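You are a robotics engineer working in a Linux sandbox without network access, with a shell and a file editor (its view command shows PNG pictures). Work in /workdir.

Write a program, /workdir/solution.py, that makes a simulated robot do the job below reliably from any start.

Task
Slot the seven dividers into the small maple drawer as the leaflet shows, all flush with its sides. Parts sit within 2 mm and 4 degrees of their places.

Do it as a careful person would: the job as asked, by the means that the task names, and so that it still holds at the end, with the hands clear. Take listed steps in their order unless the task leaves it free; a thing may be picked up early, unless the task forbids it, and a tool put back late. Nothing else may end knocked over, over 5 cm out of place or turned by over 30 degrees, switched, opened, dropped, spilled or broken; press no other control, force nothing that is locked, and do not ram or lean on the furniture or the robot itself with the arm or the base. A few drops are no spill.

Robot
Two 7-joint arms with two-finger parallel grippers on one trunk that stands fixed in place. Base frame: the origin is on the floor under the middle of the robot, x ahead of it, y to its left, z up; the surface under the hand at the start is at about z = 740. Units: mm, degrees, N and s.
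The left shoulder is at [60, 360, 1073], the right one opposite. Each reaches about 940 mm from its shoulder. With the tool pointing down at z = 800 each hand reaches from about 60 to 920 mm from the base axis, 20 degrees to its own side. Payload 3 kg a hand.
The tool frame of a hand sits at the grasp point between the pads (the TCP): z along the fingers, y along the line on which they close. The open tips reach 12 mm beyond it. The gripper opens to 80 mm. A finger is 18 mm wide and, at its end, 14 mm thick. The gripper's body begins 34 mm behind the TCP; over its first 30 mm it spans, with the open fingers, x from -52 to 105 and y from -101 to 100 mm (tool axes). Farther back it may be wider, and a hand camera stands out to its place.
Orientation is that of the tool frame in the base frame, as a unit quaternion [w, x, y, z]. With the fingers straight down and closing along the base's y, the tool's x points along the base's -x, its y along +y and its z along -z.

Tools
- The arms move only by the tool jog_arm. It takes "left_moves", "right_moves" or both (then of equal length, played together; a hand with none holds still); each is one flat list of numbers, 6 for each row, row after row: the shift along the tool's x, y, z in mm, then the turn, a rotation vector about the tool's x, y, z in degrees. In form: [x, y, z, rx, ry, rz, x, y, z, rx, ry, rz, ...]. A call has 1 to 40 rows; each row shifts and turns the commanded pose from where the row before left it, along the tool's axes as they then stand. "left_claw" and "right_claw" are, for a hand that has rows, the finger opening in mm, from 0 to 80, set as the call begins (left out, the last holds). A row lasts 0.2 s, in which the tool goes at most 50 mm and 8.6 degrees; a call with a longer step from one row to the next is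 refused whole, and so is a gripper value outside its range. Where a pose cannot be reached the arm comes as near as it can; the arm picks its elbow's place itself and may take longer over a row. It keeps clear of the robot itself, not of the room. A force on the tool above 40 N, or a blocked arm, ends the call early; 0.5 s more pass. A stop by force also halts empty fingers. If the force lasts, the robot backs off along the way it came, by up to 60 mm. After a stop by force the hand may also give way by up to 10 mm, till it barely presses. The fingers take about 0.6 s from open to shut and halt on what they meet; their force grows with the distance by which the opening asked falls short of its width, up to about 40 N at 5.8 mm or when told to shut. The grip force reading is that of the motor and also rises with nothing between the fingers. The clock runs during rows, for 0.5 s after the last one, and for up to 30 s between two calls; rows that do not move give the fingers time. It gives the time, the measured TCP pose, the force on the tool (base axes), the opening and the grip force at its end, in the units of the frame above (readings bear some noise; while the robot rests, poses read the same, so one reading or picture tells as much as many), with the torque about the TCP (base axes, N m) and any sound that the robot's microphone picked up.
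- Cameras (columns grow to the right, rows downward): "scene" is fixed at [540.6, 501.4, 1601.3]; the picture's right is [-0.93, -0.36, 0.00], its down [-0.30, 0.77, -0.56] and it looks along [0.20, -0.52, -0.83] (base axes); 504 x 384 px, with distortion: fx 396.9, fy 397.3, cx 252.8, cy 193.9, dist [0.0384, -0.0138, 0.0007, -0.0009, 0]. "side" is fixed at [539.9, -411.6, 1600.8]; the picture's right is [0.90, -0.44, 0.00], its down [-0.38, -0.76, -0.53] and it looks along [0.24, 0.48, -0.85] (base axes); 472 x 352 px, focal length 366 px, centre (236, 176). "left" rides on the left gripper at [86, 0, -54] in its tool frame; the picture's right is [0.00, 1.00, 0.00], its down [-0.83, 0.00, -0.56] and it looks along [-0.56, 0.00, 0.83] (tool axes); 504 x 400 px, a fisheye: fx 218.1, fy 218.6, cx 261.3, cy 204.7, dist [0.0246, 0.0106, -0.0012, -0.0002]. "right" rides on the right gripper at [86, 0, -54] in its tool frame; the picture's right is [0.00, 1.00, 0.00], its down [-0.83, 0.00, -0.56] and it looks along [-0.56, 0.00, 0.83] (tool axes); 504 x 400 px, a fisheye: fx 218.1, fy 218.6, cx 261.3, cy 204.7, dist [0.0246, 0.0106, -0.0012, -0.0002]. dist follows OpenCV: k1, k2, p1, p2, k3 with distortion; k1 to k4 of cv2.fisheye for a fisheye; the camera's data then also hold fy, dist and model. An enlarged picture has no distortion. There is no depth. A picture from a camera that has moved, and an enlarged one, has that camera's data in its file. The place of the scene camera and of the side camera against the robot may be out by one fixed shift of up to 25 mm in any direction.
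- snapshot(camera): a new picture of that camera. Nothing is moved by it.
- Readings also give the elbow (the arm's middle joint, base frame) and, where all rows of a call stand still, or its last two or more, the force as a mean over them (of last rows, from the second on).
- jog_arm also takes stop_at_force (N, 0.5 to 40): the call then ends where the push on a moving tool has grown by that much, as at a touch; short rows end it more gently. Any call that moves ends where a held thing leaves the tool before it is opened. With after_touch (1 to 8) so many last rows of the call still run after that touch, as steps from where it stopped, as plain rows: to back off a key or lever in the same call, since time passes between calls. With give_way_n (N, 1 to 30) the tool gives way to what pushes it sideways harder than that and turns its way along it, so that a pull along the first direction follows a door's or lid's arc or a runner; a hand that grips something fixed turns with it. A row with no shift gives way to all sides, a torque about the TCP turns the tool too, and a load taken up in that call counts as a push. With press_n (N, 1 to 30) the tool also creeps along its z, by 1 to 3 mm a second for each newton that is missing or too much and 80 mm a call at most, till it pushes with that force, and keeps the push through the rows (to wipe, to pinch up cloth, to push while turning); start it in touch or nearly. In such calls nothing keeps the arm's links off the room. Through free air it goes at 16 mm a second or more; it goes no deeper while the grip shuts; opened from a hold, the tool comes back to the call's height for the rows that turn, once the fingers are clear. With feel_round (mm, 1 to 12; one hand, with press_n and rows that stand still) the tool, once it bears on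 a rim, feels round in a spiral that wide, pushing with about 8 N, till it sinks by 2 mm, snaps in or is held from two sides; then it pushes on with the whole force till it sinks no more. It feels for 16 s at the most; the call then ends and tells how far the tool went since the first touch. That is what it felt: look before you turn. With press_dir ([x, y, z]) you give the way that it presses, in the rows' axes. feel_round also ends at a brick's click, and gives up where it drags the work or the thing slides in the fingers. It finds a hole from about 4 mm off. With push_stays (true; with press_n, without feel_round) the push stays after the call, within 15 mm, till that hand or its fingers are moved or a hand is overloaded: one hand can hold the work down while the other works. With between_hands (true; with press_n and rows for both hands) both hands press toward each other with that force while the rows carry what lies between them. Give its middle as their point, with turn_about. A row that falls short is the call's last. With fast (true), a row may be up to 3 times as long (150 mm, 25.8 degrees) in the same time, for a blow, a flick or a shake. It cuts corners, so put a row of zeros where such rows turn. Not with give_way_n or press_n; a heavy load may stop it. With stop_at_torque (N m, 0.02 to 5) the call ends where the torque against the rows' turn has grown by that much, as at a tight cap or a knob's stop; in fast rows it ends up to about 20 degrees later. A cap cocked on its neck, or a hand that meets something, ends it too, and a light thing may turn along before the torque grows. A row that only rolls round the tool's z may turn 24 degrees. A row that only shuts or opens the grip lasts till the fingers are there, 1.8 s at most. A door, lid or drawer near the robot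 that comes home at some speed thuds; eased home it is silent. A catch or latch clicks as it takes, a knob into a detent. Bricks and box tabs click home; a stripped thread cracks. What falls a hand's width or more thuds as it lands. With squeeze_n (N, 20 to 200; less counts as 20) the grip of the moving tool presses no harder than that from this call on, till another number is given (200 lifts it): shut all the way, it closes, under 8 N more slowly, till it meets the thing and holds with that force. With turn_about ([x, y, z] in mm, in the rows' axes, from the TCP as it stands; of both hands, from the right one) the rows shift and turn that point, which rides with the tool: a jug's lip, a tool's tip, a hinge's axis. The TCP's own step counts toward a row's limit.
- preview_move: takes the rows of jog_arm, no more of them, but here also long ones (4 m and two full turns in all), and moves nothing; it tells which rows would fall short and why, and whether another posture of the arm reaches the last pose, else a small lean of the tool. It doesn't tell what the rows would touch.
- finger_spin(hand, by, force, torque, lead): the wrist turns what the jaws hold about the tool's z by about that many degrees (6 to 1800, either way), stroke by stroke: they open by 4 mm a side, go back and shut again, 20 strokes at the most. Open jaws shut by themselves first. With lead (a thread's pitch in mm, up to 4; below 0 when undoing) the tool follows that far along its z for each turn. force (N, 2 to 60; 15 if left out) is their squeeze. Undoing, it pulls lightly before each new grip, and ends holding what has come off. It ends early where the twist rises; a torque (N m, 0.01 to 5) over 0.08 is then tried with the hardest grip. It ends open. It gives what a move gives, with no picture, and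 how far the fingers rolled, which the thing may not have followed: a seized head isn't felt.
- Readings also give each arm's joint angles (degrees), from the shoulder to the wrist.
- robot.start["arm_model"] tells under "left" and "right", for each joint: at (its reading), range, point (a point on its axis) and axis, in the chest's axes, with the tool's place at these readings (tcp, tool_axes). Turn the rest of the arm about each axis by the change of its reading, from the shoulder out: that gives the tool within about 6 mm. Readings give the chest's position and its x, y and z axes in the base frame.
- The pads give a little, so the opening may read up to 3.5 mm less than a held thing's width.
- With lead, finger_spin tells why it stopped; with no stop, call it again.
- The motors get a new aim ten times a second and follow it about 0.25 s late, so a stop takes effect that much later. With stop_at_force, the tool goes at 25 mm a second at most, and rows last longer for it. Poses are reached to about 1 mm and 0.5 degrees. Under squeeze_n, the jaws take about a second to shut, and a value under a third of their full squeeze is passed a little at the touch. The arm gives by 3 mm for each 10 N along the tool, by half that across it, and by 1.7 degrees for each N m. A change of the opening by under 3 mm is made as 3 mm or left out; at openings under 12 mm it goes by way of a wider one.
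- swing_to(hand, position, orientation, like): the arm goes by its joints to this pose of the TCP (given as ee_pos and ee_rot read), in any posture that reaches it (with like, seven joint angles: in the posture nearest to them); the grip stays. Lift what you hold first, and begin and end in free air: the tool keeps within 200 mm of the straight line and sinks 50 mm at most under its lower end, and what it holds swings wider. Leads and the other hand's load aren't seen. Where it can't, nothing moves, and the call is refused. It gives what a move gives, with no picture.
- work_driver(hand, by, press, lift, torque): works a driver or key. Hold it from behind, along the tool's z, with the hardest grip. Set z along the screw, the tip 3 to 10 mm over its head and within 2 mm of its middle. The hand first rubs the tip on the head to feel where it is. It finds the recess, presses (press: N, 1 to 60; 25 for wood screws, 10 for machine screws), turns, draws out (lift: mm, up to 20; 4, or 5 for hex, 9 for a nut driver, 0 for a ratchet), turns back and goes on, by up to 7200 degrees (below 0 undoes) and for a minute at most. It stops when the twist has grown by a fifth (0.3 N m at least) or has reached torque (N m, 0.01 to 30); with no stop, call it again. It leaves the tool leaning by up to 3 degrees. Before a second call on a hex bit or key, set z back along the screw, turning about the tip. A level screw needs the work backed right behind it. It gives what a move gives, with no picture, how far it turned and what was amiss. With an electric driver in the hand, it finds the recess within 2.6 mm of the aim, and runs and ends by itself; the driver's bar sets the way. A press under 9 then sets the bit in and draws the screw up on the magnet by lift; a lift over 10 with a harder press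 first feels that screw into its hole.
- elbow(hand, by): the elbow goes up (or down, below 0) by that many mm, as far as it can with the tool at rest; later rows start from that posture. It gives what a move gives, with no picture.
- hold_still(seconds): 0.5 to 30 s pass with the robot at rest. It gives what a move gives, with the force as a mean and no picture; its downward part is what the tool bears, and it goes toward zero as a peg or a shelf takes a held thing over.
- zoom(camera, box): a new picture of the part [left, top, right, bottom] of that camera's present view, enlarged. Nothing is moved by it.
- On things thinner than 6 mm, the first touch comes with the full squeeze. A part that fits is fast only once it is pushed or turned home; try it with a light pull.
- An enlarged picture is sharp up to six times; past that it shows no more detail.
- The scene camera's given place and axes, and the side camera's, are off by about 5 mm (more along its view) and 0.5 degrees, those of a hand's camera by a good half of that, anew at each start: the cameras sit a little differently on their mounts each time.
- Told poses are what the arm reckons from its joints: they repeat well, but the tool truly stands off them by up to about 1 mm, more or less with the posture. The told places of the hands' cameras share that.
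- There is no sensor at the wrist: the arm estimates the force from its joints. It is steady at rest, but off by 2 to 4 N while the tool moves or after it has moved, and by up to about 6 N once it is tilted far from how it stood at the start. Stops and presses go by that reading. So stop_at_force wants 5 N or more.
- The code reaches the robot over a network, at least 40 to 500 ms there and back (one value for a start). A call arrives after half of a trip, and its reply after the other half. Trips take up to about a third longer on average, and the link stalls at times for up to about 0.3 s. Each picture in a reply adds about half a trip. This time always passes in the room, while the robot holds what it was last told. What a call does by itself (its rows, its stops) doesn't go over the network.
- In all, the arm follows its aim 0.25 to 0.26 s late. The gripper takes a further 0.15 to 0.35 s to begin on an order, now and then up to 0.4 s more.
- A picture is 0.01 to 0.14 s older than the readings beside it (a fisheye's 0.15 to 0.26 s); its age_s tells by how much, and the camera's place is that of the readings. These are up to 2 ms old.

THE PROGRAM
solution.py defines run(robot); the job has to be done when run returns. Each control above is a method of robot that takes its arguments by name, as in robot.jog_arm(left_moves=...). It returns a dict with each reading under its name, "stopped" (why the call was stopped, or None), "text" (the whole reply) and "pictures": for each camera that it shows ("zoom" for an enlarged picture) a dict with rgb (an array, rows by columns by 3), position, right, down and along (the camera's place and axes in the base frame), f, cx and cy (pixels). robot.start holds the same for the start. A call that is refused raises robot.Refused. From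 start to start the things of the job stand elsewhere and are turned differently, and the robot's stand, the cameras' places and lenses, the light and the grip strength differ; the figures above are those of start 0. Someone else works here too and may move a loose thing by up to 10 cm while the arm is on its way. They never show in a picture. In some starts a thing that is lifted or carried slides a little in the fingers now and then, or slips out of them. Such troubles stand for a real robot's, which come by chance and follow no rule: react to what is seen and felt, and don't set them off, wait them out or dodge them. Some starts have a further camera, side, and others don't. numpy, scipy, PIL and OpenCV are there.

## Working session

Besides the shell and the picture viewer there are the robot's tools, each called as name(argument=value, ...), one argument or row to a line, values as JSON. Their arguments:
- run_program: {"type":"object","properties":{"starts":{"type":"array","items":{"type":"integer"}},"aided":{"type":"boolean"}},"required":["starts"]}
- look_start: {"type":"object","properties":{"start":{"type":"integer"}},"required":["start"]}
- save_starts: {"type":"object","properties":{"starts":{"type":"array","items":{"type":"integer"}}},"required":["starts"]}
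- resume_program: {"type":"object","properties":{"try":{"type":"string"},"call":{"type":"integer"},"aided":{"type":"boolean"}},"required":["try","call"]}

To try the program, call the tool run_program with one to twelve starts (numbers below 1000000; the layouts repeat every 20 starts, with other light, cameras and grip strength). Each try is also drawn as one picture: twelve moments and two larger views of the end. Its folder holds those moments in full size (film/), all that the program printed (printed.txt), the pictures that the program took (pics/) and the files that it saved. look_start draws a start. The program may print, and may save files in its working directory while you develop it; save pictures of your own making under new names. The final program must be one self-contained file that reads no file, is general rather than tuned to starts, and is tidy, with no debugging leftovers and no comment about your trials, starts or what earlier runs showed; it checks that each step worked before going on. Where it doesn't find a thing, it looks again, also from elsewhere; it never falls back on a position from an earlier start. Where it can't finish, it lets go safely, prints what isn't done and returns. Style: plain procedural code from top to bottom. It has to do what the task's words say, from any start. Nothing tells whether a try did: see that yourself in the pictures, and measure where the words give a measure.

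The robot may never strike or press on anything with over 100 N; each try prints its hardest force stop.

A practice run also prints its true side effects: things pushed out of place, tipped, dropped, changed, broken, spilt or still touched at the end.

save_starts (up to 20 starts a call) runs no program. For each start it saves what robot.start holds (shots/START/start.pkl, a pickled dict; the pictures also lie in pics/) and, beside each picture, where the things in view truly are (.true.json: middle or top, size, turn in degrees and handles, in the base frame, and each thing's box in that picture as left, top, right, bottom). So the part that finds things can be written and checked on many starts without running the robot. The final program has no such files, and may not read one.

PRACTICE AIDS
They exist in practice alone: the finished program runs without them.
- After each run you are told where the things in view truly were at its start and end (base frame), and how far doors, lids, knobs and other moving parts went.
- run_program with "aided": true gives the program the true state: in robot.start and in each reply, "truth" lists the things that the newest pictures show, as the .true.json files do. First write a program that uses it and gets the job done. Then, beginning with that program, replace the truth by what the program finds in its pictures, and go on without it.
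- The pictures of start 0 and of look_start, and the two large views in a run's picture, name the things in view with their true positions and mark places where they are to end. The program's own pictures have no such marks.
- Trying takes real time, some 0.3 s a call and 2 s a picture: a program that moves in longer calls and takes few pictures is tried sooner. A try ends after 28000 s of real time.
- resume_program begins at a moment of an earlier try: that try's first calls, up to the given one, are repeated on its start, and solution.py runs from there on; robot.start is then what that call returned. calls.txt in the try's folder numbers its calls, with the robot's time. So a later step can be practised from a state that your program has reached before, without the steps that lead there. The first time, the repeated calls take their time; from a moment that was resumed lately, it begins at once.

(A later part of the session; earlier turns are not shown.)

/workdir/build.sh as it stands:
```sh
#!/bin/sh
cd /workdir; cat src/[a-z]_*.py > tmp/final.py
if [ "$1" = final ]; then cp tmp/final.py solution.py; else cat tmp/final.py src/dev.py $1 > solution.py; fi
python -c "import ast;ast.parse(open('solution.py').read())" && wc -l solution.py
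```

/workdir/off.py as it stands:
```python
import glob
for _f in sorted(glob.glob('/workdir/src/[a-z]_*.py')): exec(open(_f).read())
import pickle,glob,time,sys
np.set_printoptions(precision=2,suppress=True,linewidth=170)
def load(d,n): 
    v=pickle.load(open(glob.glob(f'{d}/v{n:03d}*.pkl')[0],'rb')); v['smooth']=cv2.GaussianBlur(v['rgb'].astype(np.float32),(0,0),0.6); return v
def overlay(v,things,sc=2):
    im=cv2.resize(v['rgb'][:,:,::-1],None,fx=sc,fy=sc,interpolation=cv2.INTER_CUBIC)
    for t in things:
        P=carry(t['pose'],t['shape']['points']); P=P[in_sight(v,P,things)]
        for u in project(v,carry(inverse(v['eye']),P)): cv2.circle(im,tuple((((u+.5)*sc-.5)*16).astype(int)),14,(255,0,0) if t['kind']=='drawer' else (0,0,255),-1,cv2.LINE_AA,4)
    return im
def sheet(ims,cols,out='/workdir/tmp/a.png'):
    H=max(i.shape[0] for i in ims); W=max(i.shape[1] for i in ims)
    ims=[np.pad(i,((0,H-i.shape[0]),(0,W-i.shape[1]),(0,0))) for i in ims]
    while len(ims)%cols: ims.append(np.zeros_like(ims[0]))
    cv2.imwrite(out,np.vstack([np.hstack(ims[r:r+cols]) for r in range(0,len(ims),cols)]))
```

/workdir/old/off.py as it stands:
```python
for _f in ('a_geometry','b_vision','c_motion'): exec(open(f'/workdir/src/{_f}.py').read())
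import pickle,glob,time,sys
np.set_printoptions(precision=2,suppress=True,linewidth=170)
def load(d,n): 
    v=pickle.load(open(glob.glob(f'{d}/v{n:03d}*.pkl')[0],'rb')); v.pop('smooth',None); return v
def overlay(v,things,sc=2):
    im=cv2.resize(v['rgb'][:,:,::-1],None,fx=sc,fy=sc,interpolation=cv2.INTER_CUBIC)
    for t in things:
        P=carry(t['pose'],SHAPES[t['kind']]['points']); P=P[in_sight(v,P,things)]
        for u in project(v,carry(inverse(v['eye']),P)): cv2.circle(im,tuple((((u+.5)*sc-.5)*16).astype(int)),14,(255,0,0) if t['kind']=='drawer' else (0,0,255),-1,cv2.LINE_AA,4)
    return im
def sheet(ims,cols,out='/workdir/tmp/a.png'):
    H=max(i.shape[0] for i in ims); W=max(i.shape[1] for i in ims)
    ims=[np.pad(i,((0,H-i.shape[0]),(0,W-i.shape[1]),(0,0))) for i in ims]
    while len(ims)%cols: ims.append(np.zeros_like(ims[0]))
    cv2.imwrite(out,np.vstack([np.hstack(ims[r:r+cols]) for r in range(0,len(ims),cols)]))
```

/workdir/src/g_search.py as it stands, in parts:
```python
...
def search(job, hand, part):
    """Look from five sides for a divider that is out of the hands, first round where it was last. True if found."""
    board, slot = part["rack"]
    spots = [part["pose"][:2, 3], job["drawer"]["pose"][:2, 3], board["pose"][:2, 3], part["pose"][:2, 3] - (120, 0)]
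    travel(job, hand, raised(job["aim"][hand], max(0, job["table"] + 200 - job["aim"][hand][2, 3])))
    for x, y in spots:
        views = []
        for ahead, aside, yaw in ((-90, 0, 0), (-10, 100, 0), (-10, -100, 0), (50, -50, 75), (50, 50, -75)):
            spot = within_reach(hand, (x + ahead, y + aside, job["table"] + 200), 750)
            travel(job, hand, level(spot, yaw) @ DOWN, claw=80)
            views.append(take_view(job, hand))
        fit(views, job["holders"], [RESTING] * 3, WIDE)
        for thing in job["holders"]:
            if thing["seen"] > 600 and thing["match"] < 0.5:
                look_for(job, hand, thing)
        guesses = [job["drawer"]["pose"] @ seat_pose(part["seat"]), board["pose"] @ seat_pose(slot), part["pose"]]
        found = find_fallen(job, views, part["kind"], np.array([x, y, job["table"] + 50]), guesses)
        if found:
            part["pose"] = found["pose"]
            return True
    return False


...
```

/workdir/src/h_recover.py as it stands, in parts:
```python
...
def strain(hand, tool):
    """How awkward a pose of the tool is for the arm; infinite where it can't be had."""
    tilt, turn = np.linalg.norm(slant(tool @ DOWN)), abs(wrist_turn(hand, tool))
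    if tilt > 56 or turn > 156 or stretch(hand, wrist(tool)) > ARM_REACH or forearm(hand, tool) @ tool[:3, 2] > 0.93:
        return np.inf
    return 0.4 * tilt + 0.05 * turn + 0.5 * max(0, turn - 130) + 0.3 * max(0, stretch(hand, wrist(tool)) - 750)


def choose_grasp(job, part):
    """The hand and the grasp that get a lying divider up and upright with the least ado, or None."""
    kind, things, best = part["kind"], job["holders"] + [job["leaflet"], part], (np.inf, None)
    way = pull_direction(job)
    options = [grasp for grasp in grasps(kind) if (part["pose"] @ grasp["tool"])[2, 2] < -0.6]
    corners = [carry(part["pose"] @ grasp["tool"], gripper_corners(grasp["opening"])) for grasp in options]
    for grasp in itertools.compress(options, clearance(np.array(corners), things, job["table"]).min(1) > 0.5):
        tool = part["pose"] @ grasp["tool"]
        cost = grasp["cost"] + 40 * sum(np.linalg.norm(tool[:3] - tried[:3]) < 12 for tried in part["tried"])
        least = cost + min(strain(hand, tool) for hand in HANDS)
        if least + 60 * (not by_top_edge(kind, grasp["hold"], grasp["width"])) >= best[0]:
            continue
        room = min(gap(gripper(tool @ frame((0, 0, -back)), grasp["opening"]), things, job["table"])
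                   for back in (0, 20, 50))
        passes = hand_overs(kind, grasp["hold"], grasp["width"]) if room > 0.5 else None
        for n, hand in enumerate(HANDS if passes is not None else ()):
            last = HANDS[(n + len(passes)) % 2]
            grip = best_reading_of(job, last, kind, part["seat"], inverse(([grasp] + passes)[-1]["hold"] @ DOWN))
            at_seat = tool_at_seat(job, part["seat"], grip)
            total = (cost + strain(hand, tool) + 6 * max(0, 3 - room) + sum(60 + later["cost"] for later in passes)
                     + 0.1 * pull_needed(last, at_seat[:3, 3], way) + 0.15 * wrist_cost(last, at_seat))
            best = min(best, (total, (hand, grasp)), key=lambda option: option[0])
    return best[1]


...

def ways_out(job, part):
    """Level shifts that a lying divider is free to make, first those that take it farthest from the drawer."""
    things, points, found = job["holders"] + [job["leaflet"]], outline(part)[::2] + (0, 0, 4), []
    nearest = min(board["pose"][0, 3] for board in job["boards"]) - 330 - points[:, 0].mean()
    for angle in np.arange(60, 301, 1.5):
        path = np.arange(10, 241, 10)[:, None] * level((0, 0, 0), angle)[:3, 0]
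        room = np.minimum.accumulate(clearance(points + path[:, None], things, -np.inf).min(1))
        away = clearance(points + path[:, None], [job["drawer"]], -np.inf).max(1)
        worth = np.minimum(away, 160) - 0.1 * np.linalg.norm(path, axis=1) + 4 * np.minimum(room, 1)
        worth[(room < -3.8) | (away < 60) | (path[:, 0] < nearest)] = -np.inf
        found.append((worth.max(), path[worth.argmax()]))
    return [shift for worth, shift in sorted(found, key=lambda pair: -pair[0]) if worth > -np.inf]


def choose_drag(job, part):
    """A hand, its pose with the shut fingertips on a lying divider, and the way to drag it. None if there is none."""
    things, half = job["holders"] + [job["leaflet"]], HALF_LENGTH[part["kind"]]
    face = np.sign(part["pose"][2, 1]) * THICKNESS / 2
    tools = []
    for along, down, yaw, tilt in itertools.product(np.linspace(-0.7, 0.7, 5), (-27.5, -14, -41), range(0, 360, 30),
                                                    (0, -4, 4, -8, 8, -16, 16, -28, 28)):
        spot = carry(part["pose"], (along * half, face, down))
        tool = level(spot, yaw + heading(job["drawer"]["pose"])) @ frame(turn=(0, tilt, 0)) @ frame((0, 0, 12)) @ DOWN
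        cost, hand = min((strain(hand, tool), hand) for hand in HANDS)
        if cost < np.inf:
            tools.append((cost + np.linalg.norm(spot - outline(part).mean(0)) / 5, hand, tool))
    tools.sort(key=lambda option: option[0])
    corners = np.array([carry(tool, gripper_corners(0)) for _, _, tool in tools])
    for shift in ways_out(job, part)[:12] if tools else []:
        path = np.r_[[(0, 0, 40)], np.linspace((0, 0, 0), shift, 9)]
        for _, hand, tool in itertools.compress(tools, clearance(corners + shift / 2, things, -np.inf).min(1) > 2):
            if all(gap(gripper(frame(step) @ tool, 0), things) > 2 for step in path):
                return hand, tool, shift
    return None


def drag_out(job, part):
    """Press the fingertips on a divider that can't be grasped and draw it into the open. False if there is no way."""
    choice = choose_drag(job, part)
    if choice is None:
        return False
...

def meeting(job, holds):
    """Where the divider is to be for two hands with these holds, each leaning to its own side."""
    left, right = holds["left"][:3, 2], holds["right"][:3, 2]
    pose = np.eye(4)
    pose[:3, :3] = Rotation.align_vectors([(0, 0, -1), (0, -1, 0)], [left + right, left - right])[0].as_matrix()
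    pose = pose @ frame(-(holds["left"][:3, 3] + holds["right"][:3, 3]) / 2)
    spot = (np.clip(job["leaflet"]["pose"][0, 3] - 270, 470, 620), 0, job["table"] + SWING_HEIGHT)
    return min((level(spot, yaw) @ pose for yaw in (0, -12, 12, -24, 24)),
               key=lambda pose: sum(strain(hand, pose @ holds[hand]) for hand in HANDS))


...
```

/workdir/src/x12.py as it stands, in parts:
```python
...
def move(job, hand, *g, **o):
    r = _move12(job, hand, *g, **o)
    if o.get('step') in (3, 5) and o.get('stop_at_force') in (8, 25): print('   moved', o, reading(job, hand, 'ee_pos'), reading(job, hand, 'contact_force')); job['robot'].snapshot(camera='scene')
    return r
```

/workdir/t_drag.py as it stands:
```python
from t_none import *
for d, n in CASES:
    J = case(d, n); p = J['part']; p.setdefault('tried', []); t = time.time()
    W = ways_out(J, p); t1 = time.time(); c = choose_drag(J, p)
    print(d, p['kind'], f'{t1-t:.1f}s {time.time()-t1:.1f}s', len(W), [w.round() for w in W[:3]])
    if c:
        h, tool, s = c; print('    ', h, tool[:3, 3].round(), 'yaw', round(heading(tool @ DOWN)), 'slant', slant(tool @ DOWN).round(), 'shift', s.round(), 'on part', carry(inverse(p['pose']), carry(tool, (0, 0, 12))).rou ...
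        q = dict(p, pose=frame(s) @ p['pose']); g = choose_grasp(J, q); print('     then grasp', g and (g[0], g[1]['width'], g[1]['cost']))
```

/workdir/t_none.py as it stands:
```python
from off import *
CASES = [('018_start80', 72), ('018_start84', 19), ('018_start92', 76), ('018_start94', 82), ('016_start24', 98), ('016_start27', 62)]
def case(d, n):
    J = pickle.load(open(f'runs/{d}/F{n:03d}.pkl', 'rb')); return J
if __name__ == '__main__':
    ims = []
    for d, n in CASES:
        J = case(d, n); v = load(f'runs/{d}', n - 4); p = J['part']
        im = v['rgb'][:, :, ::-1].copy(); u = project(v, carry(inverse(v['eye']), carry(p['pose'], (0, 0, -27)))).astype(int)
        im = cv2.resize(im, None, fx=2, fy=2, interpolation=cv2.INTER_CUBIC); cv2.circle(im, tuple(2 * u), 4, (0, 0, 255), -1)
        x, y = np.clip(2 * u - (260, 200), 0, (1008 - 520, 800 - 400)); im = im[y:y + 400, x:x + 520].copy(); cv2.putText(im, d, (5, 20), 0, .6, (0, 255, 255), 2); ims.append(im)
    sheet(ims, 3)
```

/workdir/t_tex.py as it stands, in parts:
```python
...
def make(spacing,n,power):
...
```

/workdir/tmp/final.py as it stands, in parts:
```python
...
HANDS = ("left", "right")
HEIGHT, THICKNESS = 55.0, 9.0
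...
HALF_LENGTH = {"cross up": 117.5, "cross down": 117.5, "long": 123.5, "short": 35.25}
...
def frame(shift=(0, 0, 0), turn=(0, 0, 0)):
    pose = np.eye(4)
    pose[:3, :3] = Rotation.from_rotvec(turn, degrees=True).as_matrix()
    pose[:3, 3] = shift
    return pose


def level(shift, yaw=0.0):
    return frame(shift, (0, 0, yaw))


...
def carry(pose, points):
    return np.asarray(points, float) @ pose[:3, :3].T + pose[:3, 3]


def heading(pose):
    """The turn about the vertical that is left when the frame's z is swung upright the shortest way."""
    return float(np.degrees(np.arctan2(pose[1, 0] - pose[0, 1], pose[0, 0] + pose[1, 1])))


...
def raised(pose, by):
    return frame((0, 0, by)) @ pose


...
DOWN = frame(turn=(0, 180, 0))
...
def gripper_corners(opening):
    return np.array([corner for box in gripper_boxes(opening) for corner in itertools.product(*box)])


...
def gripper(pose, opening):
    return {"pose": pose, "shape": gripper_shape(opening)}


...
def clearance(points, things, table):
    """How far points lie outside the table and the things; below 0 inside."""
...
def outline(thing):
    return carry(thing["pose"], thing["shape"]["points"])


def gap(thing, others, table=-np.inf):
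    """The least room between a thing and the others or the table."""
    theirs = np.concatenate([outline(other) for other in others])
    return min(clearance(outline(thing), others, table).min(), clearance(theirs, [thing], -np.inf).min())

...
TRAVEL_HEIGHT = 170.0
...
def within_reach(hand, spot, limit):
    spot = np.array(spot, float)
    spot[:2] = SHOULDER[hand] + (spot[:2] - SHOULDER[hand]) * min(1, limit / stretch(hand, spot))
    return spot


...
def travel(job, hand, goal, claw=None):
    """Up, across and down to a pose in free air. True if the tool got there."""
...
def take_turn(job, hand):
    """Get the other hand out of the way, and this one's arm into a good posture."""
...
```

View /workdir/tmp/a.png

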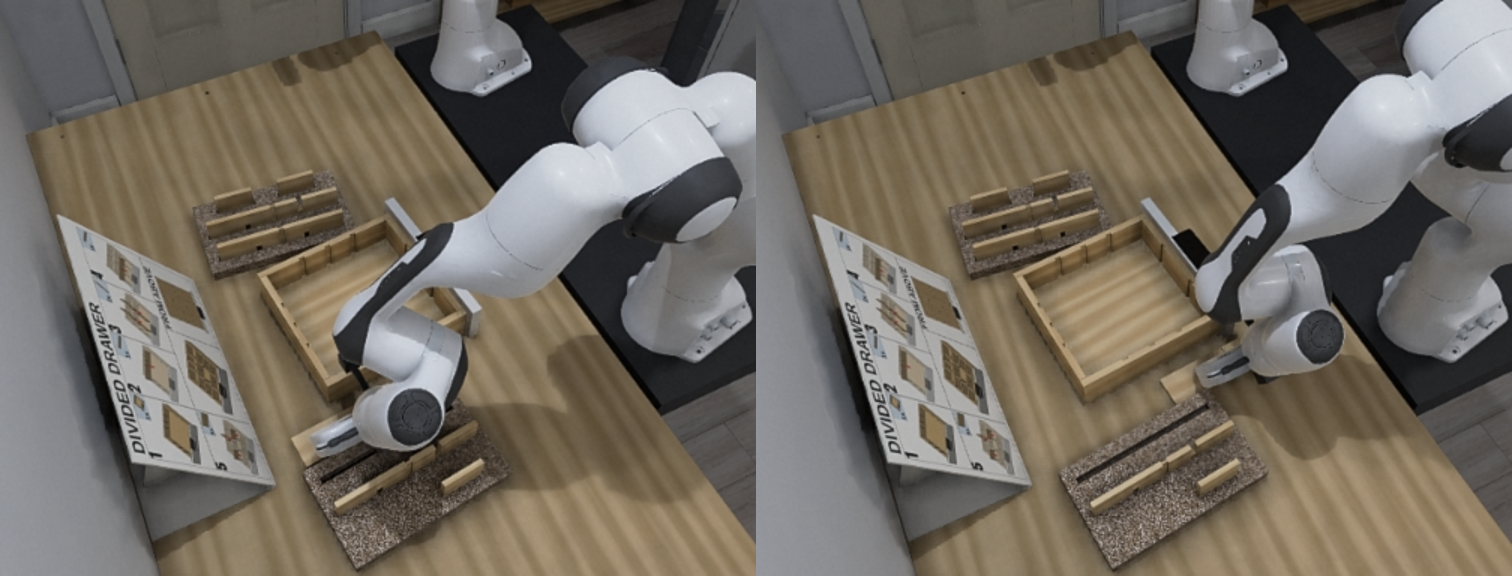

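```bash
cd /workdir && ls runs/021_start84/film; sed -n 48,60p runs/021_start84/calls.txt | tr '\n' ';'; python - <<'E'
from PIL import Image
import glob
fs=sorted(glob.glob('/workdir/runs/021_start84/film/*.png'))
ims=[Image.open(f).convert('RGB') for f in fs[:6]]
w,h=ims[0].size
s=Image.new('RGB',(3*w,2*h))
for i,im in enumerate(ims): s.paste(im,((i%3)*w,(i//3)*h))
s.resize((1440,600)).save('/workdir/tmp/a.png')
E
```

```text
00_104s.png
01_118s.png
02_127s.png
03_137s.png
04_148s.png
05_173s.png
06_182s.png
07_205s.png
08_217s.png
09_244s.png
10_257s.png
11_257s.png
48 99.3 s snapshot;49 104.5 s jog_arm;50 104.5 s snapshot;51 113.1 s jog_arm;52 115.3 s jog_arm;53 117.9 s jog_arm;54 118.0 s snapshot;55 126.6 s jog_arm;56 128.9 s jog_arm;57 129.0 s snapshot;58 131.4 s jog_arm;59 134.9 s jog_arm;60 135.0 s snapshot;
```

View /workdir/tmp/a.png

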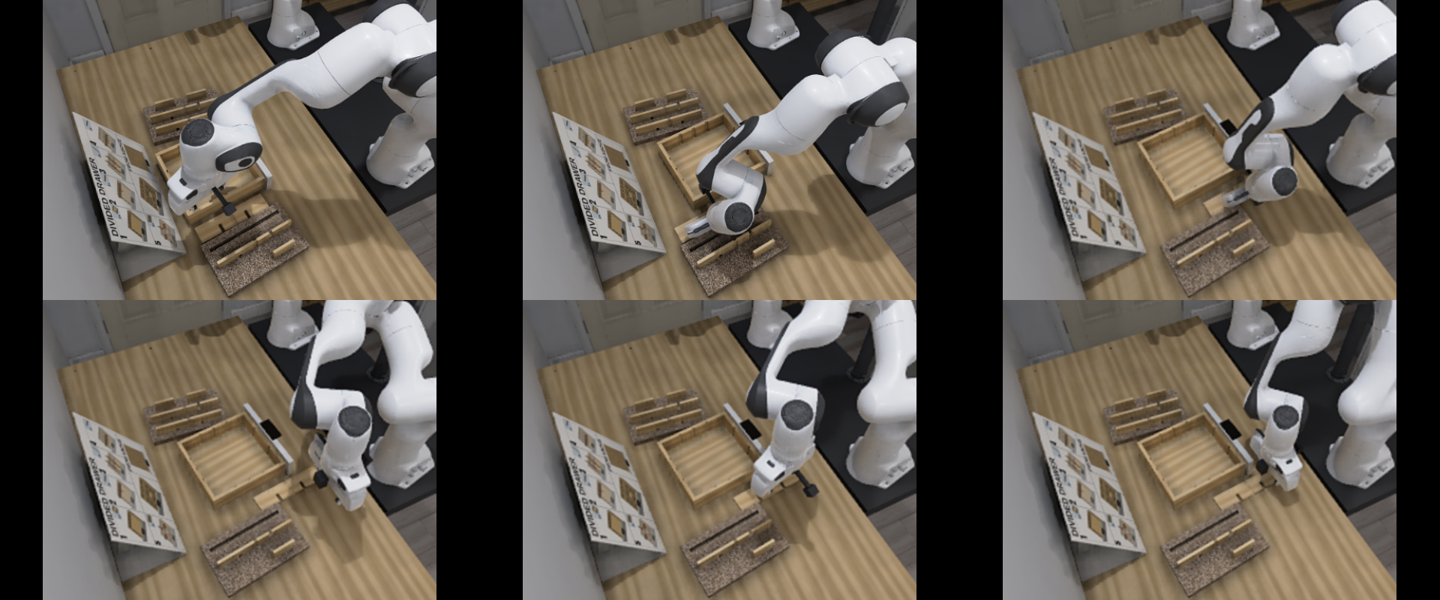

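```bash
cd /workdir && cat > t_sh.py <<'E'
from t_none import *
for d, n in CASES:
    J = case(d, n); p = J['part']; things = J['holders'] + [J['leaflet'], p]; half = HALF_LENGTH[p['kind']]; found = []
    sides = [(frame(turn=(t, 0, 0)), HEIGHT / 2, (0, -12, 12, -24, 24)) for t in (0, 180)] + [(frame(turn=(0, t, 0)), half, (0, -17, 17)) for t in (90, -90)]
    for (side, edge, shifts), depth, tilt, turn, roll, op in itertools.product(sides, (10, 5, 0, -4), range(-45, 46, 15), (0, 180), range(-40, 41, 10), (16, 28, 40)):
        for shift in shifts:
            tool = p['pose'] @ frame((0, 0, -HEIGHT / 2)) @ side @ frame((shift, 0, edge - depth), (0, tilt, 0)) @ level((0, 0, 0), turn) @ DOWN @ frame(turn=(roll, 0, 0))
            if tool[2, 2] < -.6: found.append((tool, op, (depth, shift, tilt, turn, roll, op)))
    if not found: print(d, 'none'); continue
    C = np.array([carry(t, gripper_corners(o)) for t, o, _ in found]); ok = clearance(C, things, J['table']).min(1) > .5
    good = [(i, round(g, 1)) for t, o, i in itertools.compress(found, ok) if (g := min(gap(gripper(t @ frame((0, 0, -b)), o), things, J['table']) for b in (0, 20))) > .5]
    print(d, 'face normal z', p['pose'][2, 1].round(2), len(found), ok.sum(), len(good), [(i, float(g)) for i, g in good[:10]])
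E
timeout 550 python t_sh.py
```

```text
018_start80 face normal z -0.89 3384 4 4 [((0, 24, 30, 0, 40, 40), 0.8), ((0, 24, 30, 180, -40, 40), 0.8), ((-4, 24, 45, 0, 40, 40), 1.8), ((-4, 24, 45, 180, -40, 40), 1.8)]
018_start84 face normal z -1.0 2688 0 0 []
018_start92 face normal z -0.92 2568 0 0 []
018_start94 face normal z -0.78 4344 0 0 []
016_start24 face normal z -0.87 3168 0 0 []
016_start27 face normal z 1.0 2688 0 0 []
```

```bash
cd /workdir && python - <<'E'
def sub(f, a, b):
    s = open('src/' + f).read()
    assert s.count(a) == 1, (f, a, s.count(a))
    open('src/' + f, 'w').write(s.replace(a, b))
s = open('src/h_recover.py').read()
a, b = s.index('def ways_out'), s.index('def meeting')
new = '''def ways_out(job, part):
    """Level shifts that a lying divider is free to make, first those that take it most into the open."""
    things, points, found = job["holders"] + [job["leaflet"]], outline(part)[::2] + (0, 0, 4), []
    nearest = max(450, min(board["pose"][0, 3] for board in job["boards"]) - 330) - points[:, 0].mean()
    for angle in np.arange(60, 301, 1.5):
        path = np.arange(0, 241, 10)[:, None] * level((0, 0, 0), angle)[:3, 0]
        room = np.minimum.accumulate(clearance(points + path[:, None], things, -np.inf).min(1))
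        worth = (np.minimum(clearance(points + path[:, None], [job["drawer"]], -np.inf).max(1), 160)
                 + np.minimum(clearance(points + path[:, None], job["boards"], -np.inf).min(1), 30)
                 + 3 * np.minimum(room, 1) - 0.1 * np.linalg.norm(path, axis=1))
        gain = (worth - worth[0]) * (room > -3.8) * (path[:, 0] > nearest)
        found.append((gain.max(), path[gain.argmax()]))
    return [shift for gain, shift in sorted(found, key=lambda pair: -pair[0]) if gain > 8]


def choose_drag(job, part):
    """A hand, its pose with the shut fingertips on a lying divider, and the shift to make. None if there is none."""
    things, face, options = job["holders"] + [job["leaflet"]], np.sign(part["pose"][2, 1]) * THICKNESS / 2, []
    for along, down, yaw, tilt in itertools.product(np.linspace(-0.7, 0.7, 5) * HALF_LENGTH[part["kind"]], (-14, 0, 14),
                                                    range(0, 360, 30), (0, -4, 4, -8, 8, -16, 16, -28, 28)):
        tips = level(carry(part["pose"], (along, face, down - HEIGHT / 2)), yaw + heading(job["drawer"]["pose"]))
        tool = tips @ frame(turn=(0, tilt, 0)) @ frame((0, 0, 12)) @ DOWN
        cost, hand = min((strain(hand, tool), hand) for hand in HANDS)
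        if cost < np.inf:
            options.append((cost + np.hypot(along, down) / 5 + 40 * times_tried(part, tool), hand, tool))
    options.sort(key=lambda option: option[0])
    corners = np.array([carry(tool, gripper_corners(0)) for _, _, tool in options]).reshape(-1, len(gripper_corners(0)), 3)
    for shift in ways_out(job, part)[:12]:
        path = np.r_[[(0, 0, 40)], np.linspace((0, 0, 0), shift, 9)]
        for _, hand, tool in itertools.compress(options, clearance(corners + shift / 2, things, -np.inf).min(1) > 2):
            if all(gap(gripper(frame(step) @ tool, 0), things) > 2 for step in path):
                return hand, tool, shift
    return None


def drag_out(job, part):
    """Press the fingertips on a divider that can't be grasped and draw it into the open. False if there is no way."""
    choice = choose_drag(job, part)
    if choice is None:
        return False
    hand, tool, shift = choice
    take_turn(job, hand)
    part["tried"].append(tool)
    travel(job, hand, raised(tool, job["table"] + TRAVEL_HEIGHT - tool[2, 3]), claw=0)
    if travel(job, hand, raised(tool, 25)) and move(job, hand, raised(tool, -9), step=3, stop_at_force=8):
        move(job, hand, raised(job["aim"][hand], -2), frame(shift - (0, 0, 2)) @ job["aim"][hand], step=5, stop_at_force=25)
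        part["pose"] = frame(shift) @ part["pose"]
    return True


'''
open('src/h_recover.py', 'w').write(s[:a] + new + s[b:])
sub('h_recover.py', '''        cost = grasp["cost"] + 40 * sum(np.linalg.norm(tool[:3] - tried[:3]) < 12 for tried in part["tried"])
''', '''        cost = grasp["cost"] + 40 * times_tried(part, tool)
''')
sub('h_recover.py', '''def choose_grasp(job, part):
''', '''def times_tried(part, tool):
    return sum(np.linalg.norm(tool[:3] - tried[:3]) < 12 for tried in part["tried"])


def choose_grasp(job, part):
''')
sub('g_search.py', '''within_reach(hand, (x + ahead, y + aside, job["table"] + 200), 750)''', '''within_reach(hand, (max(x + ahead, 380), y + aside, job["table"] + 200), 750)''')
E
python t_drag.py; ./build.sh src/x12.py
```

```text
018_start80 short 0.7s 1.4s 84 [array([-119.,   91.,    0.]), array([-121.,   88.,    0.]), array([-132.,   91.,    0.])]
     left [646. 200. 772.] yaw -58 slant [-0. -0. -0.] shift [-119.   91.    0.] on part [  0.  -4. -28.]
     then grasp ('left', 70.5, np.float64(6.0))
018_start84 cross up 1.1s 2.5s 3 [array([-150.,  -12.,    0.]), array([-149.,  -16.,    0.]), array([-150.,   -8.,    0.])]
     left [609. 315. 759.] yaw 94 slant [-28.  -2.   0.] shift [-150.  -12.    0.] on part [  0.  -5. -27.]
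     then grasp ('right', 55.0, np.float64(24.3))
018_start92 short 0.7s 1.5s 94 [array([-57., -94.,   0.]), array([-55., -95.,   0.]), array([-52., -97.,   0.])]
     left [531. -87. 773.] yaw -86 slant [-0. -0.  0.] shift [-57. -94.   0.] on part [  0.  -5. -28.]
     then grasp ('right', 55.0, np.float64(8.4))
018_start94 short 0.7s 1.4s 6 [array([-176.,  -37.,    0.]), array([-177.,  -33.,    0.]), array([-148.,  -23.,    0.])]
     right [ 734. -131.  784.] yaw 94 slant [0. 0. 0.] shift [-176.  -37.    0.] on part [  0.  -4. -42.]
     then grasp ('right', 9.0, np.float64(30.0))
016_start24 short 0.7s 1.2s 0 []
016_start27 cross down 1.2s 2.5s 11 [array([-240.,   13.,    0.]), array([-240.,    6.,    0.]), array([10., 17.,  0.])]
     right [718. -20. 761.] yaw 86 slant [16. -1. -0.] shift [-240.   13.    0.] on part [  0.   4. -42.]
     then grasp ('left', 55.0, np.float64(24.3))
1692 solution.py
```

resume_program(
  try="018_start80",
  call=173,
)

```text
start 80: the program ran to its end; ended at 533 s after 60 calls; force stops 0; side effects: none; picture: runs/022_start80/film.png
truly, at the start (base frame, mm): small maple drawer middle [800.0, 38.0, 782.0], turned -88.0 degrees; cross divider middle [783.0, 245.0, 773.0], turned -4.0 degrees; long divider middle [788.0, 300.0, 773.0], turned -4.0 degrees; long divider middle [795.0, -213.0, 773.0], turned -2.0 degrees; cross divider middle [797.0, -158.0, 773.0], turned -2.0 degrees; short divider middle [732.0, 359.0, 773.0], turned -4.0 degrees; short divider middle [733.0, -265.0, 773.0], turned -2.0 degrees; short divider middle [853.0, -270.0, 773.0], turned -2.0 degrees; right divider board middle [795.0, -213.0, 751.0], turned -92.0 degrees; left divider board middle [788.0, 300.0, 751.0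], turned -94.0 degrees
truly, at the end (base frame, mm): small maple drawer middle [594.0, 31.0, 782.0], turned -88.0 degrees; cross divider middle [666.0, 34.0, 775.0], turned -88.0 degrees; long divider middle [613.0, 77.0, 775.0], turned 2.0 degrees; long divider middle [617.0, -13.0, 775.0], turned 2.0 degrees; cross divider middle [564.0, 29.0, 776.0], turned 92.0 degrees; short divider middle [612.0, 113.0, 775.0], turned 93.0 degrees; short divider middle [733.0, -265.0, 773.0], turned -2.0 degrees; short divider middle [853.0, -270.0, 773.0], turned -2.0 degrees
3, 'stop_at_force': 8} [647.3 200.5 778.3] [0.5 0.6 0.1]
   moved {'step': 5, 'stop_at_force': 25} [527.  290.6 776.9] [ 1.  -0.3  0.7]
!! search t=409.2 v0 call 6 left short last [ 518.75  270.73  743.33  -26.91 -141.58   87.35]
   !! travel short left [528.31 291.77 938.92 -57.74] [-0.36 -2.02 -0.57  0.   -0.    0.  ] 473
   find_fallen (np.float64(0.79), 374) [('drawer', np.float64(0.73), 5223), ('left board', np.float64(0.83), 2317), ('right board', np.float64(0.72), 1196)]
   found True t=431.6 v5 call 17 [650.44 221.99 744.12 -89.51   8.89  -9.46] seated False rel seat [-106.36   42.95  -58.29  -74.92  -59.     58.61]
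   choice ('left', 'w 70.5 open 80 cost 22 hold at [  0.  -11.  -13.5] z [-0.    0.97 -0.26] x [0.   0.26 0.97]', 'passes', 1)
   closed t=448.4 v5 call 23 left w 70.5 open 80 cost 22 hold at [  0.  -11.  -13.5] z [-0.    0.97 -0.26] x [0.   0.26 0.97] reads 69.6 F [ 0.2 -0.5 -0.1] J [-18, 46, 29, 112, -12, 28, -87]
   moved {'step': 5, 'stop_at_force': 25} [647.5 208.9 816.4] [-0.7  0.2 -0.2]
!! hand_over t=455.5 v5 call 26 left
   find_held t=465.2 v7 call 31 m 0.78/107 change [-0.12 -0.22 -2.14 -0.02 -0.07  0.28]
   closed t=474.1 v7 call 35 right w 9.0 open 28 cost 0 hold at [  0.  -0. -45.] z [0. 0. 1.] x [-1.  0.  0.] reads 8.9 F [-1.8 -0.9 -1.5] J [2, 27, 20, 96, 46, 71, -24]
   handed True right t=488.7 v7 call 40 J [-19, -26, 2, 151, 1, 54, -18] [2, 27, 20, 96, 46, 71, -24]
   H v9 t=494.1 x 0.8 y [-1.2 -1.4] z [27.1 34.1] F [ 0.3  0.9 -0.7] | grip [-0.1   0.8   9.04 -0.91  0.04] m 0.97 s 0.87 !! SLID | drawer 0.75/1305 d [-0.04 -0.08  0.51  0.17] | miss [-0.1  0.6 -0.3 -0.1 -0.1  0.1]
     v11 t=502.6 x 1.6 y [-0.3 -0.5] z [-5.1  2.7] F [-0.1  2.   0.4] | grip [-0.55  0.8   9.12 -0.25  0.17] m 0.96 s 0.88 | drawer 0.78/1126 d [ 0.06 -0.23  0.36  0.03] | miss [-0.1  0.3 -0.6 -0.   0.   0.2]
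     v13 t=509.6 x 0.0 y [-0.4 -0.7] z [-7.1 -6.6] F [-1.   0.3 -2.4] | grip [-0.04  0.84  9.26  0.13  0.08] m 0.99 s 0.86 | drawer 0.74/1088 d [-0.14  0.03 -0.03 -0.05] | miss [ 0.   0.5  0.1 -0.1  0.   0.2]
     v15 t=516.9 x -0.8 y [ 0.1 -0.1] z [-54.8 -55.6] F [1.3 2.  0.7] | grip [-0.46  0.83  9.2  -0.63  0.06] m 0.99 s 0.96 | drawer 0.81/674 d [-0.45  0.05 -0.15 -0.08] | miss [-0.6  0.2 -1.6  0.   0.1  0.2]
   seat-check t=525.6 v17 call 58 short m 0.90 s 0.47 n 68 d [ 0.13 -0.15 -0.58 -0.01  0.21  0.04] drawer drawer 0.75/1167 d [ 0.71 -0.04 -0.07  0.09]
RESULT True
Not done: these dividers are not in the drawer: short, short, short.
```

resume_program(
  try="018_start92",
  call=196,
)

```text
start 92: the program ran to its end; ended at 733 s after 96 calls; force stops 0; side effects: none; picture: runs/023_start92/film.png
truly, at the start (base frame, mm): small maple drawer middle [689.0, 85.0, 782.0], turned 94.0 degrees; cross divider middle [696.0, 315.0, 773.0], turned 6.0 degrees; long divider middle [691.0, 370.0, 773.0], turned 6.0 degrees; long divider middle [695.0, -165.0, 773.0], turned 0.0 degrees; cross divider middle [695.0, -110.0, 773.0], turned 0.0 degrees; short divider middle [625.0, 418.0, 773.0], turned 6.0 degrees; short divider middle [635.0, -220.0, 773.0], turned 0.0 degrees; short divider middle [755.0, -220.0, 773.0], turned 0.0 degrees; right divider board middle [695.0, -165.0, 751.0], turned -90.0 degrees; left divider board middle [691.0, 370.0, 751.0], turned -84.0 degrees
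truly, at the end (base frame, mm): small maple drawer middle [643.0, 83.0, 782.0], turned 94.0 degrees; cross divider middle [570.0, 79.0, 775.0], turned -87.0 degrees; long divider middle [619.0, 127.0, 775.0], turned -177.0 degrees; long divider middle [624.0, 37.0, 775.0], turned -176.0 degrees; cross divider middle [672.0, 85.0, 775.0], turned 93.0 degrees; short divider middle [625.0, 418.0, 773.0], turned 6.0 degrees; short divider middle [626.0, -1.0, 775.0], turned -87.0 degrees; short divider middle [755.0, -220.0, 773.0], turned 0.0 degrees; left divider board middle [691.0, 370.0, 751.0], turned -84.0 degrees
 the row's line, as far along as  F [0.3 1.2 2.4] w 0.0 at [533.8 -98.6 761.3]
   moved {'step': 3, 'stop_at_force': 8} [533.8 -98.6 761.3] [0.3 1.2 2.4]
   moved {'step': 5, 'stop_at_force': 25} [ 498.1 -180.   761.3] [-0.1  1.6  3.5]
!! search t=599.1 v10 call 42 right short last [ 482.3  -207.52  744.15   -5.59 -124.66  125.11]
   find_fallen (np.float64(0.87), 406) [('drawer', np.float64(0.81), 4453), ('left board', np.float64(0.89), 856), ('right board', np.float64(0.89), 2616)]
   found True t=622.6 v15 call 53 [ 481.88 -207.3   744.16   -4.27 -124.43  124.89] seated False rel seat [-197.69  157.54  -58.74  -72.36  -63.32   62.93]
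   choice ('right', 'w 70.5 open 80 cost 16 hold at [  0.  -11.  -13.5] z [-0.  1. -0.] x [0. 0. 1.]', 'passes', 1)
   closed t=643.6 v15 call 59 right w 70.5 open 80 cost 16 hold at [  0.  -11.  -13.5] z [-0.  1. -0.] x [0. 0. 1.] reads 69.1 F [-0.2  2.2  3.1] J [29, 26, -6, 143, 11, 13, -72]
   moved {'step': 5, 'stop_at_force': 25} [ 483.5 -193.6  817.1] [0.6 0.6 0.4]
!! hand_over t=651.0 v15 call 62 right
   find_held t=663.9 v17 call 67 m 0.75/110 change [ 0.33 -0.29 -0.68 -0.04  0.42  0.6 ]
   closed t=673.7 v17 call 71 left w 9.0 open 28 cost 0 hold at [  0.  -0. -45.] z [0. 0. 1.] x [-1.  0.  0.] reads 9.0 F [-0.3  0.7  2.3] J [125, -29, -92, 140, -9, 3, -125]
   handed True left t=684.0 v17 call 75 J [125, -29, -92, 140, -9, 3, -125] [2, -27, -18, 151, -10, 55, -9]
   H v19 t=689.2 x 2.8 y [1.2 1.3] z [27.4 35.6] F [0.1 0.5 1.9] | grip [-1.01  0.44  8.31  0.37 -0.16] m 0.96 s 0.82 !! SLID | drawer 0.78/1338 d [-1.14 -0.23 -0.02 -0.16] | miss [ 0.  -0.8 -0.8 -0.3 -0.2 -0.1]
     v21 t=698.2 x 0.4 y [0.1 0.3] z [-3.7  2.5] F [-0.1  0.4  2.8] | grip [-1.18  0.46  8.4  -0.2  -0.24] m 0.94 s 0.82 | drawer 0.73/1150 d [ 0.2   0.09  0.33 -0.15] | miss [-0.1 -0.5 -1.3 -0.1 -0.1 -0.3]
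     v23 t=705.6 x -0.8 y [0.3 0. ] z [-7.1 -6.6] F [-0.4  2.   1.8] | grip [-0.96  0.43  8.37  0.54 -0.25] m 0.92 s 0.78 | drawer 0.73/1077 d [ 0.34 -0.28  0.26  0.08] | miss [-0.7 -0.2 -0.7  0.  -0.3  0.2]
     v25 t=713.3 x -3.5 y [-0.1 -0.3] z [-52.8 -56.2] F [-0.9  1.7  5.3] | grip [-0.82  0.44  8.39 -2.31 -0.22] m 0.91 s 0.82 | drawer 0.77/706 d [-0.03  0.16 -0.46 -0.04] | miss [-0.9  0.1 -1.8 -0.2  0.3  0.2]
   seat-check t=722.6 v27 call 93 short m 0.88 s 0.45 n 84 d [ 0.41 -0.31  0.37 -0.01  0.25 -0.02] drawer drawer 0.81/1090 d [-0.06  0.29 -0.14  0.  ]
RESULT True
Not done: these dividers are not in the drawer: short, short, short.
```

resume_program(
  try="018_start94",
  call=197,
)

```text
start 94: the program ran to its end; ended at 663 s after 109 calls; force stops 0; side effects: none; picture: runs/024_start94/film.png
truly, at the start (base frame, mm): small maple drawer middle [794.0, 33.0, 782.0], turned -86.0 degrees; cross divider middle [791.0, 255.0, 773.0], turned 0.0 degrees; long divider middle [792.0, 310.0, 773.0], turned 0.0 degrees; long divider middle [795.0, -215.0, 773.0], turned 0.0 degrees; cross divider middle [795.0, -160.0, 773.0], turned 0.0 degrees; short divider middle [732.0, 365.0, 773.0], turned 0.0 degrees; short divider middle [735.0, -270.0, 773.0], turned 0.0 degrees; short divider middle [855.0, -270.0, 773.0], turned 0.0 degrees; left divider board middle [792.0, 310.0, 751.0], turned -90.0 degrees; right divider board middle [795.0, -215.0, 751.0], turned -90.0 degrees
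truly, at the end (base frame, mm): small maple drawer middle [599.0, 21.0, 782.0], turned -86.0 degrees; cross divider middle [671.0, 26.0, 775.0], turned -86.0 degrees; long divider middle [616.0, 67.0, 775.0], turned 4.0 degrees; long divider middle [623.0, -22.0, 775.0], turned 4.0 degrees; cross divider middle [569.0, 18.0, 775.0], turned 94.0 degrees; short divider middle [614.0, 105.0, 775.0], turned -86.0 degrees; short divider middle [735.0, -273.0, 773.0], turned 1.0 degrees; short divider middle [626.0, -59.0, 775.0], turned 95.0 degrees
58.9 x 2.6 y [-0.8 -1.4] z [16.6 24.6] F [1.4 1.  0.4] | grip [ 0.88  0.    0.34 -0.23 -0.11] m 0.72 s 0.94 !! SLID | drawer 0.79/1343 d [-0.45 -0.22  1.35  0.09] | miss [0.4 0.  0.3 0.2 0.1 0.2]
!! put_aside t=558.9 v14 call 60 left grip [  0.88   0.     0.34  -0.36  -0.01 179.89] failures 0
   !! t=571.5 left stopped in row 15 (left hand): the force on the tool changed by as much as was asked; the commanded pose now lies on the row's line, as far along as t F [-0.7  0.7  0.7] w 9.1 at [722.  459.8 784.1]
   moved {'step': 3, 'stop_at_force': 8} [722.  459.8 784.1] [-0.7  0.7  0.7]
   aside [722.88 459.8  784.44   0.36  -0.   179.66] J [36, 55, -56, 96, 52, 59, -37]
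!! search t=575.7 v14 call 67 left short last [722.88 459.8  784.44   0.36  -0.   179.66]
   find_fallen (np.float64(0.79), 394) [('drawer', np.float64(0.84), 1274), ('left board', np.float64(0.83), 2153), ('right board', np.float64(0.96), 383)]
   found True t=594.3 v19 call 78 [723.06 459.16 740.46   0.51 179.59  -1.11] seated False rel seat [ 508.45 -136.77  -64.25 -132.31 -121.4     1.  ]
   choice ('left', 'w 9.0 open 28 cost 0 hold at [  0.  -0. -45.] z [-0.  0.  1.] x [1. 0. 0.]', 'passes', 0)
   closed t=617.3 v19 call 86 left w 9.0 open 28 cost 0 hold at [  0.  -0. -45.] z [-0.  0.  1.] x [1. 0. 0.] reads 9.1 F [-1.   0.1  0.5] J [-10, 44, 2, 98, -1, 38, -9]
   moved {'step': 5, 'stop_at_force': 25} [722.3 459.9 846.4] [-1.5  1.  -1.2]
   H v21 t=628.1 x 1.5 y [0.4 0.6] z [28.5 37.1] F [ 0.3  0.4 -0.7] | grip [ 0.83  0.06 11.34  0.43 -0.03] m 0.98 s 0.99 !! SLID | drawer 0.78/1339 d [ 0.   -0.2  -0.14  0.06] | miss [ 0.1 -0.4  0.5  0.  -0.  -0.2]
     v23 t=636.3 x 2.3 y [-0.   0.3] z [-5.7  1.8] F [ 3.9 -0.7  1.3] | grip [ 0.86  0.05 11.33  0.42 -0.09] m 0.95 s 1.05 | drawer 0.81/1115 d [-0.41  0.05 -0.02 -0.01] | miss [ 1.2 -0.5  0.4  0.   0.3 -0.3]
     v25 t=642.7 x -0.3 y [0.5 0.5] z [-7.8 -7.5] F [-1.3  0.   0.3] | grip [ 1.02  0.06 11.24  0.37 -0.1 ] m 0.99 s 0.93 | drawer 0.83/1004 d [ 0.02 -0.21 -0.19 -0.16] | miss [-0.4 -0.4  0.4  0.3 -0.1  0.1]
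     v27 t=649.2 x -1.5 y [-0.   0.1] z [-54.4 -55.7] F [-0.7 -1.2  4. ] | grip [ 1.17  0.05 11.16 -0.99 -0.03] m 1.00 s 1.07 | drawer 0.87/593 d [-0.31 -0.14  0.12  0.03] | miss [-0.4 -0.1 -2.1  0.1  0.2 -0. ]
   seat-check t=656.5 v29 call 107 short m 0.90 s 0.62 n 68 d [ 0.43 -0.33 -0.11  0.    0.41  0.01] drawer drawer 0.84/1087 d [ 0.09  0.01  0.24 -0.04]
RESULT True
Not done: these dividers are not in the drawer: short, short.
```

resume_program(
  try="016_start27",
  call=164,
)

```text
start 27: the program ran to its end; ended at 444 s after 42 calls; force stops 0; side effects: none; picture: runs/025_start27/film.png
truly, at the start (base frame, mm): small maple drawer middle [681.0, 166.0, 782.0], turned -94.0 degrees; cross divider middle [695.0, 360.0, 773.0], turned 0.0 degrees; long divider middle [695.0, 415.0, 773.0], turned 0.0 degrees; long divider middle [696.0, -115.0, 773.0], turned -3.0 degrees; cross divider middle [699.0, -61.0, 773.0], turned -3.0 degrees; short divider middle [635.0, 470.0, 773.0], turned 0.0 degrees; short divider middle [634.0, -167.0, 773.0], turned -3.0 degrees; short divider middle [754.0, -173.0, 773.0], turned -3.0 degrees; left divider board middle [695.0, 415.0, 751.0], turned -90.0 degrees; right divider board middle [696.0, -115.0, 751.0], turned -93.0 degrees
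truly, at the end (base frame, mm): small maple drawer middle [610.0, 172.0, 782.0], turned -100.0 degrees; cross divider middle [681.0, 160.0, 775.0], turned -100.0 degrees; long divider middle [639.0, 213.0, 775.0], turned -10.0 degrees; long divider middle [624.0, 124.0, 775.0], turned -10.0 degrees; cross divider middle [590.0, 13.0, 744.0], turned -9.0 degrees; short divider middle [635.0, 470.0, 773.0], turned 0.0 degrees; short divider middle [634.0, -168.0, 773.0], turned -3.0 degrees; short divider middle [754.0, -174.0, 773.0], turned -3.0 degrees; left divider board middle [695.0, 415.0, 751.0], turned -90.0 degrees
y([717.66, -19.73, 760.77,  11.98, -12.88,  85.27]), array([-239.67,   12.56,    0.  ])) from [718.6   -4.17 744.32]
   !! travel short right [717.66 -19.73 908.84  85.88] [ 1.69  0.59  2.58 -0.06  0.22  0.14] 740
   !! t=340.9 right stopped in row 11 (right hand): the force on the tool changed by as much as was asked; the commanded pose now lies on the row's line, as far along as  F [-0.5  0.6  1.3] w 0.0 at [718.4 -20.3 763.1]
   moved {'step': 3, 'stop_at_force': 8} [718.4 -20.3 763.1] [-0.5  0.6  1.3]
   moved {'step': 5, 'stop_at_force': 25} [478.2  -7.3 761.3] [ 2.9 -1.1  1.2]
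!! search t=352.9 v0 call 8 right cross down last [480.56  37.39 743.35   3.36 127.68 123.45]
   v6 t=378.0 right seen drawer 0.78/1474 searched d [-8.69  0.3  -0.65 -1.62] at [640.53 167.63 802.87  -6.67] !! MOVED
   find_fallen (np.float64(0.79), 884) [('drawer', np.float64(0.3), 5592), ('left board', np.float64(0.81), 928), ('right board', np.float64(0.85), 2256)]
   found True t=378.0 v6 call 21 [610.19  34.41 744.46   7.32 123.91 123.49] seated False rel seat [-135.73  -36.23  -58.63   69.44   69.2    69.12]
   choice None
!! drag t=378.0 v6 call 21 ('right', array([604.84, -10.06, 760.63,  11.63, -13.07,  82.74]), array([-149.54,   11.77,    0.  ])) from [606.72   5.56 744.55]
   !! t=397.0 right stopped in row 11 (right hand): the force on the tool changed by as much as was asked; the commanded pose now lies on the row's line, as far along as  F [-0.9 -1.1  0.9] w 0.0 at [604.7  -9.3 763.3]
   moved {'step': 3, 'stop_at_force': 8} [604.7  -9.3 763.3] [-0.9 -1.1  0.9]
   moved {'step': 5, 'stop_at_force': 25} [455.3   1.2 760.2] [ 0.1 -0.9 -1.2]
!! search t=404.8 v6 call 27 right cross down last [460.65  46.18 744.46   7.32 123.91 123.49]
   !! travel short right [455.13   2.49 938.84  83.12] [ 2.13  1.    0.48  0.08 -0.17 -0.5 ] 536
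   v12 t=429.7 right seen drawer 0.78/1494 searched d [-9.13 -0.69 -0.29 -2.42] at [631.02 168.18 803.14  -9.75] !! MOVED
   find_fallen (np.float64(0.81), 902) [('drawer', np.float64(0.28), 5607), ('left board', np.float64(0.8), 938), ('right board', np.float64(0.85), 2128)]
   found True t=429.7 v12 call 40 [594.29  39.72 744.11 -89.97   7.34  -7.46] seated False rel seat [-132.69  -36.39  -59.27  -69.42   69.12  -68.95]
   choice None
!! drag t=429.7 v12 call 40 None from [589.53  11.05 744.2 ]
A cross down divider lies where it can't be grasped.
RESULT False
Not done: these dividers are not in the drawer: cross down, short, short, short.
```

```bash
cd /workdir && python - <<'E'
s = open('src/h_recover.py').read()
a, b = s.index('def choose_drag'), s.index('def meeting')
new = '''def choose_drag(job, part):
    """A hand, its pose with the shut fingertips on a lying divider, and the shift to make. None if there is none."""
    things, face, options = job["holders"] + [job["leaflet"]], np.sign(part["pose"][2, 1]) * THICKNESS / 2, []
    spots = itertools.product(np.linspace(-0.7, 0.7, 5) * HALF_LENGTH[part["kind"]], (-14, 0, 14))
    for (along, down), yaw, tilt in itertools.product(spots, range(0, 360, 30), (0, -4, 4, -8, 8, -16, 16, -28, 28)):
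        tips = level(carry(part["pose"], (along, face, down - HEIGHT / 2)), yaw + heading(job["drawer"]["pose"]))
        tool = tips @ frame(turn=(0, tilt, 0)) @ frame((0, 0, 12)) @ DOWN
        cost, hand = min((strain(hand, tool), hand) for hand in HANDS)
        if cost < np.inf:
            options.append((cost + abs(down) / 2 + 40 * times_tried(part, tool), hand, tool))
    for shift in ways_out(job, part)[:12]:
        leading_end_first = sorted(options, key=lambda option: option[0] - option[2][:3, 3] @ shift / 500)
        path = np.r_[[(0, 0, 40)], np.linspace((0, 0, 0), shift, 9)]
        for _, hand, tool in leading_end_first:
            if (clearance(carry(tool, gripper_corners(0)) + path[:, None], things, -np.inf).min() > 2
                    and all(gap(gripper(frame(step) @ tool, 0), things) > 2 for step in path)):
                return hand, tool, shift
    return None


def drag_out(job, part):
    """Press the fingertips on a divider that can't be grasped and draw it into the open. False if there is no way."""
    choice = choose_drag(job, part)
    if choice is None:
        return False
    hand, tool, shift = choice
    take_turn(job, hand)
    part["tried"].append(tool)
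    travel(job, hand, raised(tool, job["table"] + TRAVEL_HEIGHT - tool[2, 3]), claw=0)
    if travel(job, hand, raised(tool, 25)) and move(job, hand, raised(tool, -9), step=3, stop_at_force=8):
        pressing = raised(job["aim"][hand], -2)
        move(job, hand, pressing, frame(shift) @ pressing, step=5, stop_at_force=25)
        part["pose"] = frame(shift) @ part["pose"]
    return True


'''
open('src/h_recover.py', 'w').write(s[:a] + new + s[b:])
E
python t_drag.py; ./build.sh src/x12.py
```

```text
018_start80 short 0.7s 1.3s 84 [array([-119.,   91.,    0.]), array([-121.,   88.,    0.]), array([-132.,   91.,    0.])]
     left [623. 209. 772.] yaw -58 slant [-0. -0. -0.] shift [-119.   91.    0.] on part [ 25.  -4. -28.]
     then grasp ('left', 70.5, np.float64(6.0))
018_start84 cross up 1.1s 2.2s 3 [array([-150.,  -12.,    0.]), array([-149.,  -16.,    0.]), array([-150.,   -8.,    0.])]
     left [527. 308. 759.] yaw 94 slant [-28.  -2.   0.] shift [-150.  -12.    0.] on part [-82.  -5. -28.]
     then grasp ('right', 55.0, np.float64(24.3))
018_start92 short 0.7s 1.4s 94 [array([-57., -94.,   0.]), array([-55., -95.,   0.]), array([-52., -97.,   0.])]
     left [509. -83. 764.] yaw -86 slant [-0. -0.  0.] shift [-57. -94.   0.] on part [-25.  -4. -28.]
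     then grasp ('right', 55.0, np.float64(8.4))
018_start94 short 0.7s 1.4s 6 [array([-176.,  -37.,    0.]), array([-177.,  -33.,    0.]), array([-148.,  -23.,    0.])]
     right [ 709. -131.  784.] yaw 94 slant [0. 0. 0.] shift [-176.  -37.    0.] on part [-25.  -4. -42.]
     then grasp ('right', 9.0, np.float64(30.0))
016_start24 short 0.7s 1.4s 0 []
016_start27 cross down 1.1s 1.9s 11 [array([-240.,   13.,    0.]), array([-240.,    6.,    0.]), array([10., 17.,  0.])]
     left [636.  -3. 759.] yaw -94 slant [28. -2.  0.] shift [-240.   13.    0.] on part [ 82.   4. -27.]
     then grasp ('left', 55.0, np.float64(24.3))
1693 solution.py
```

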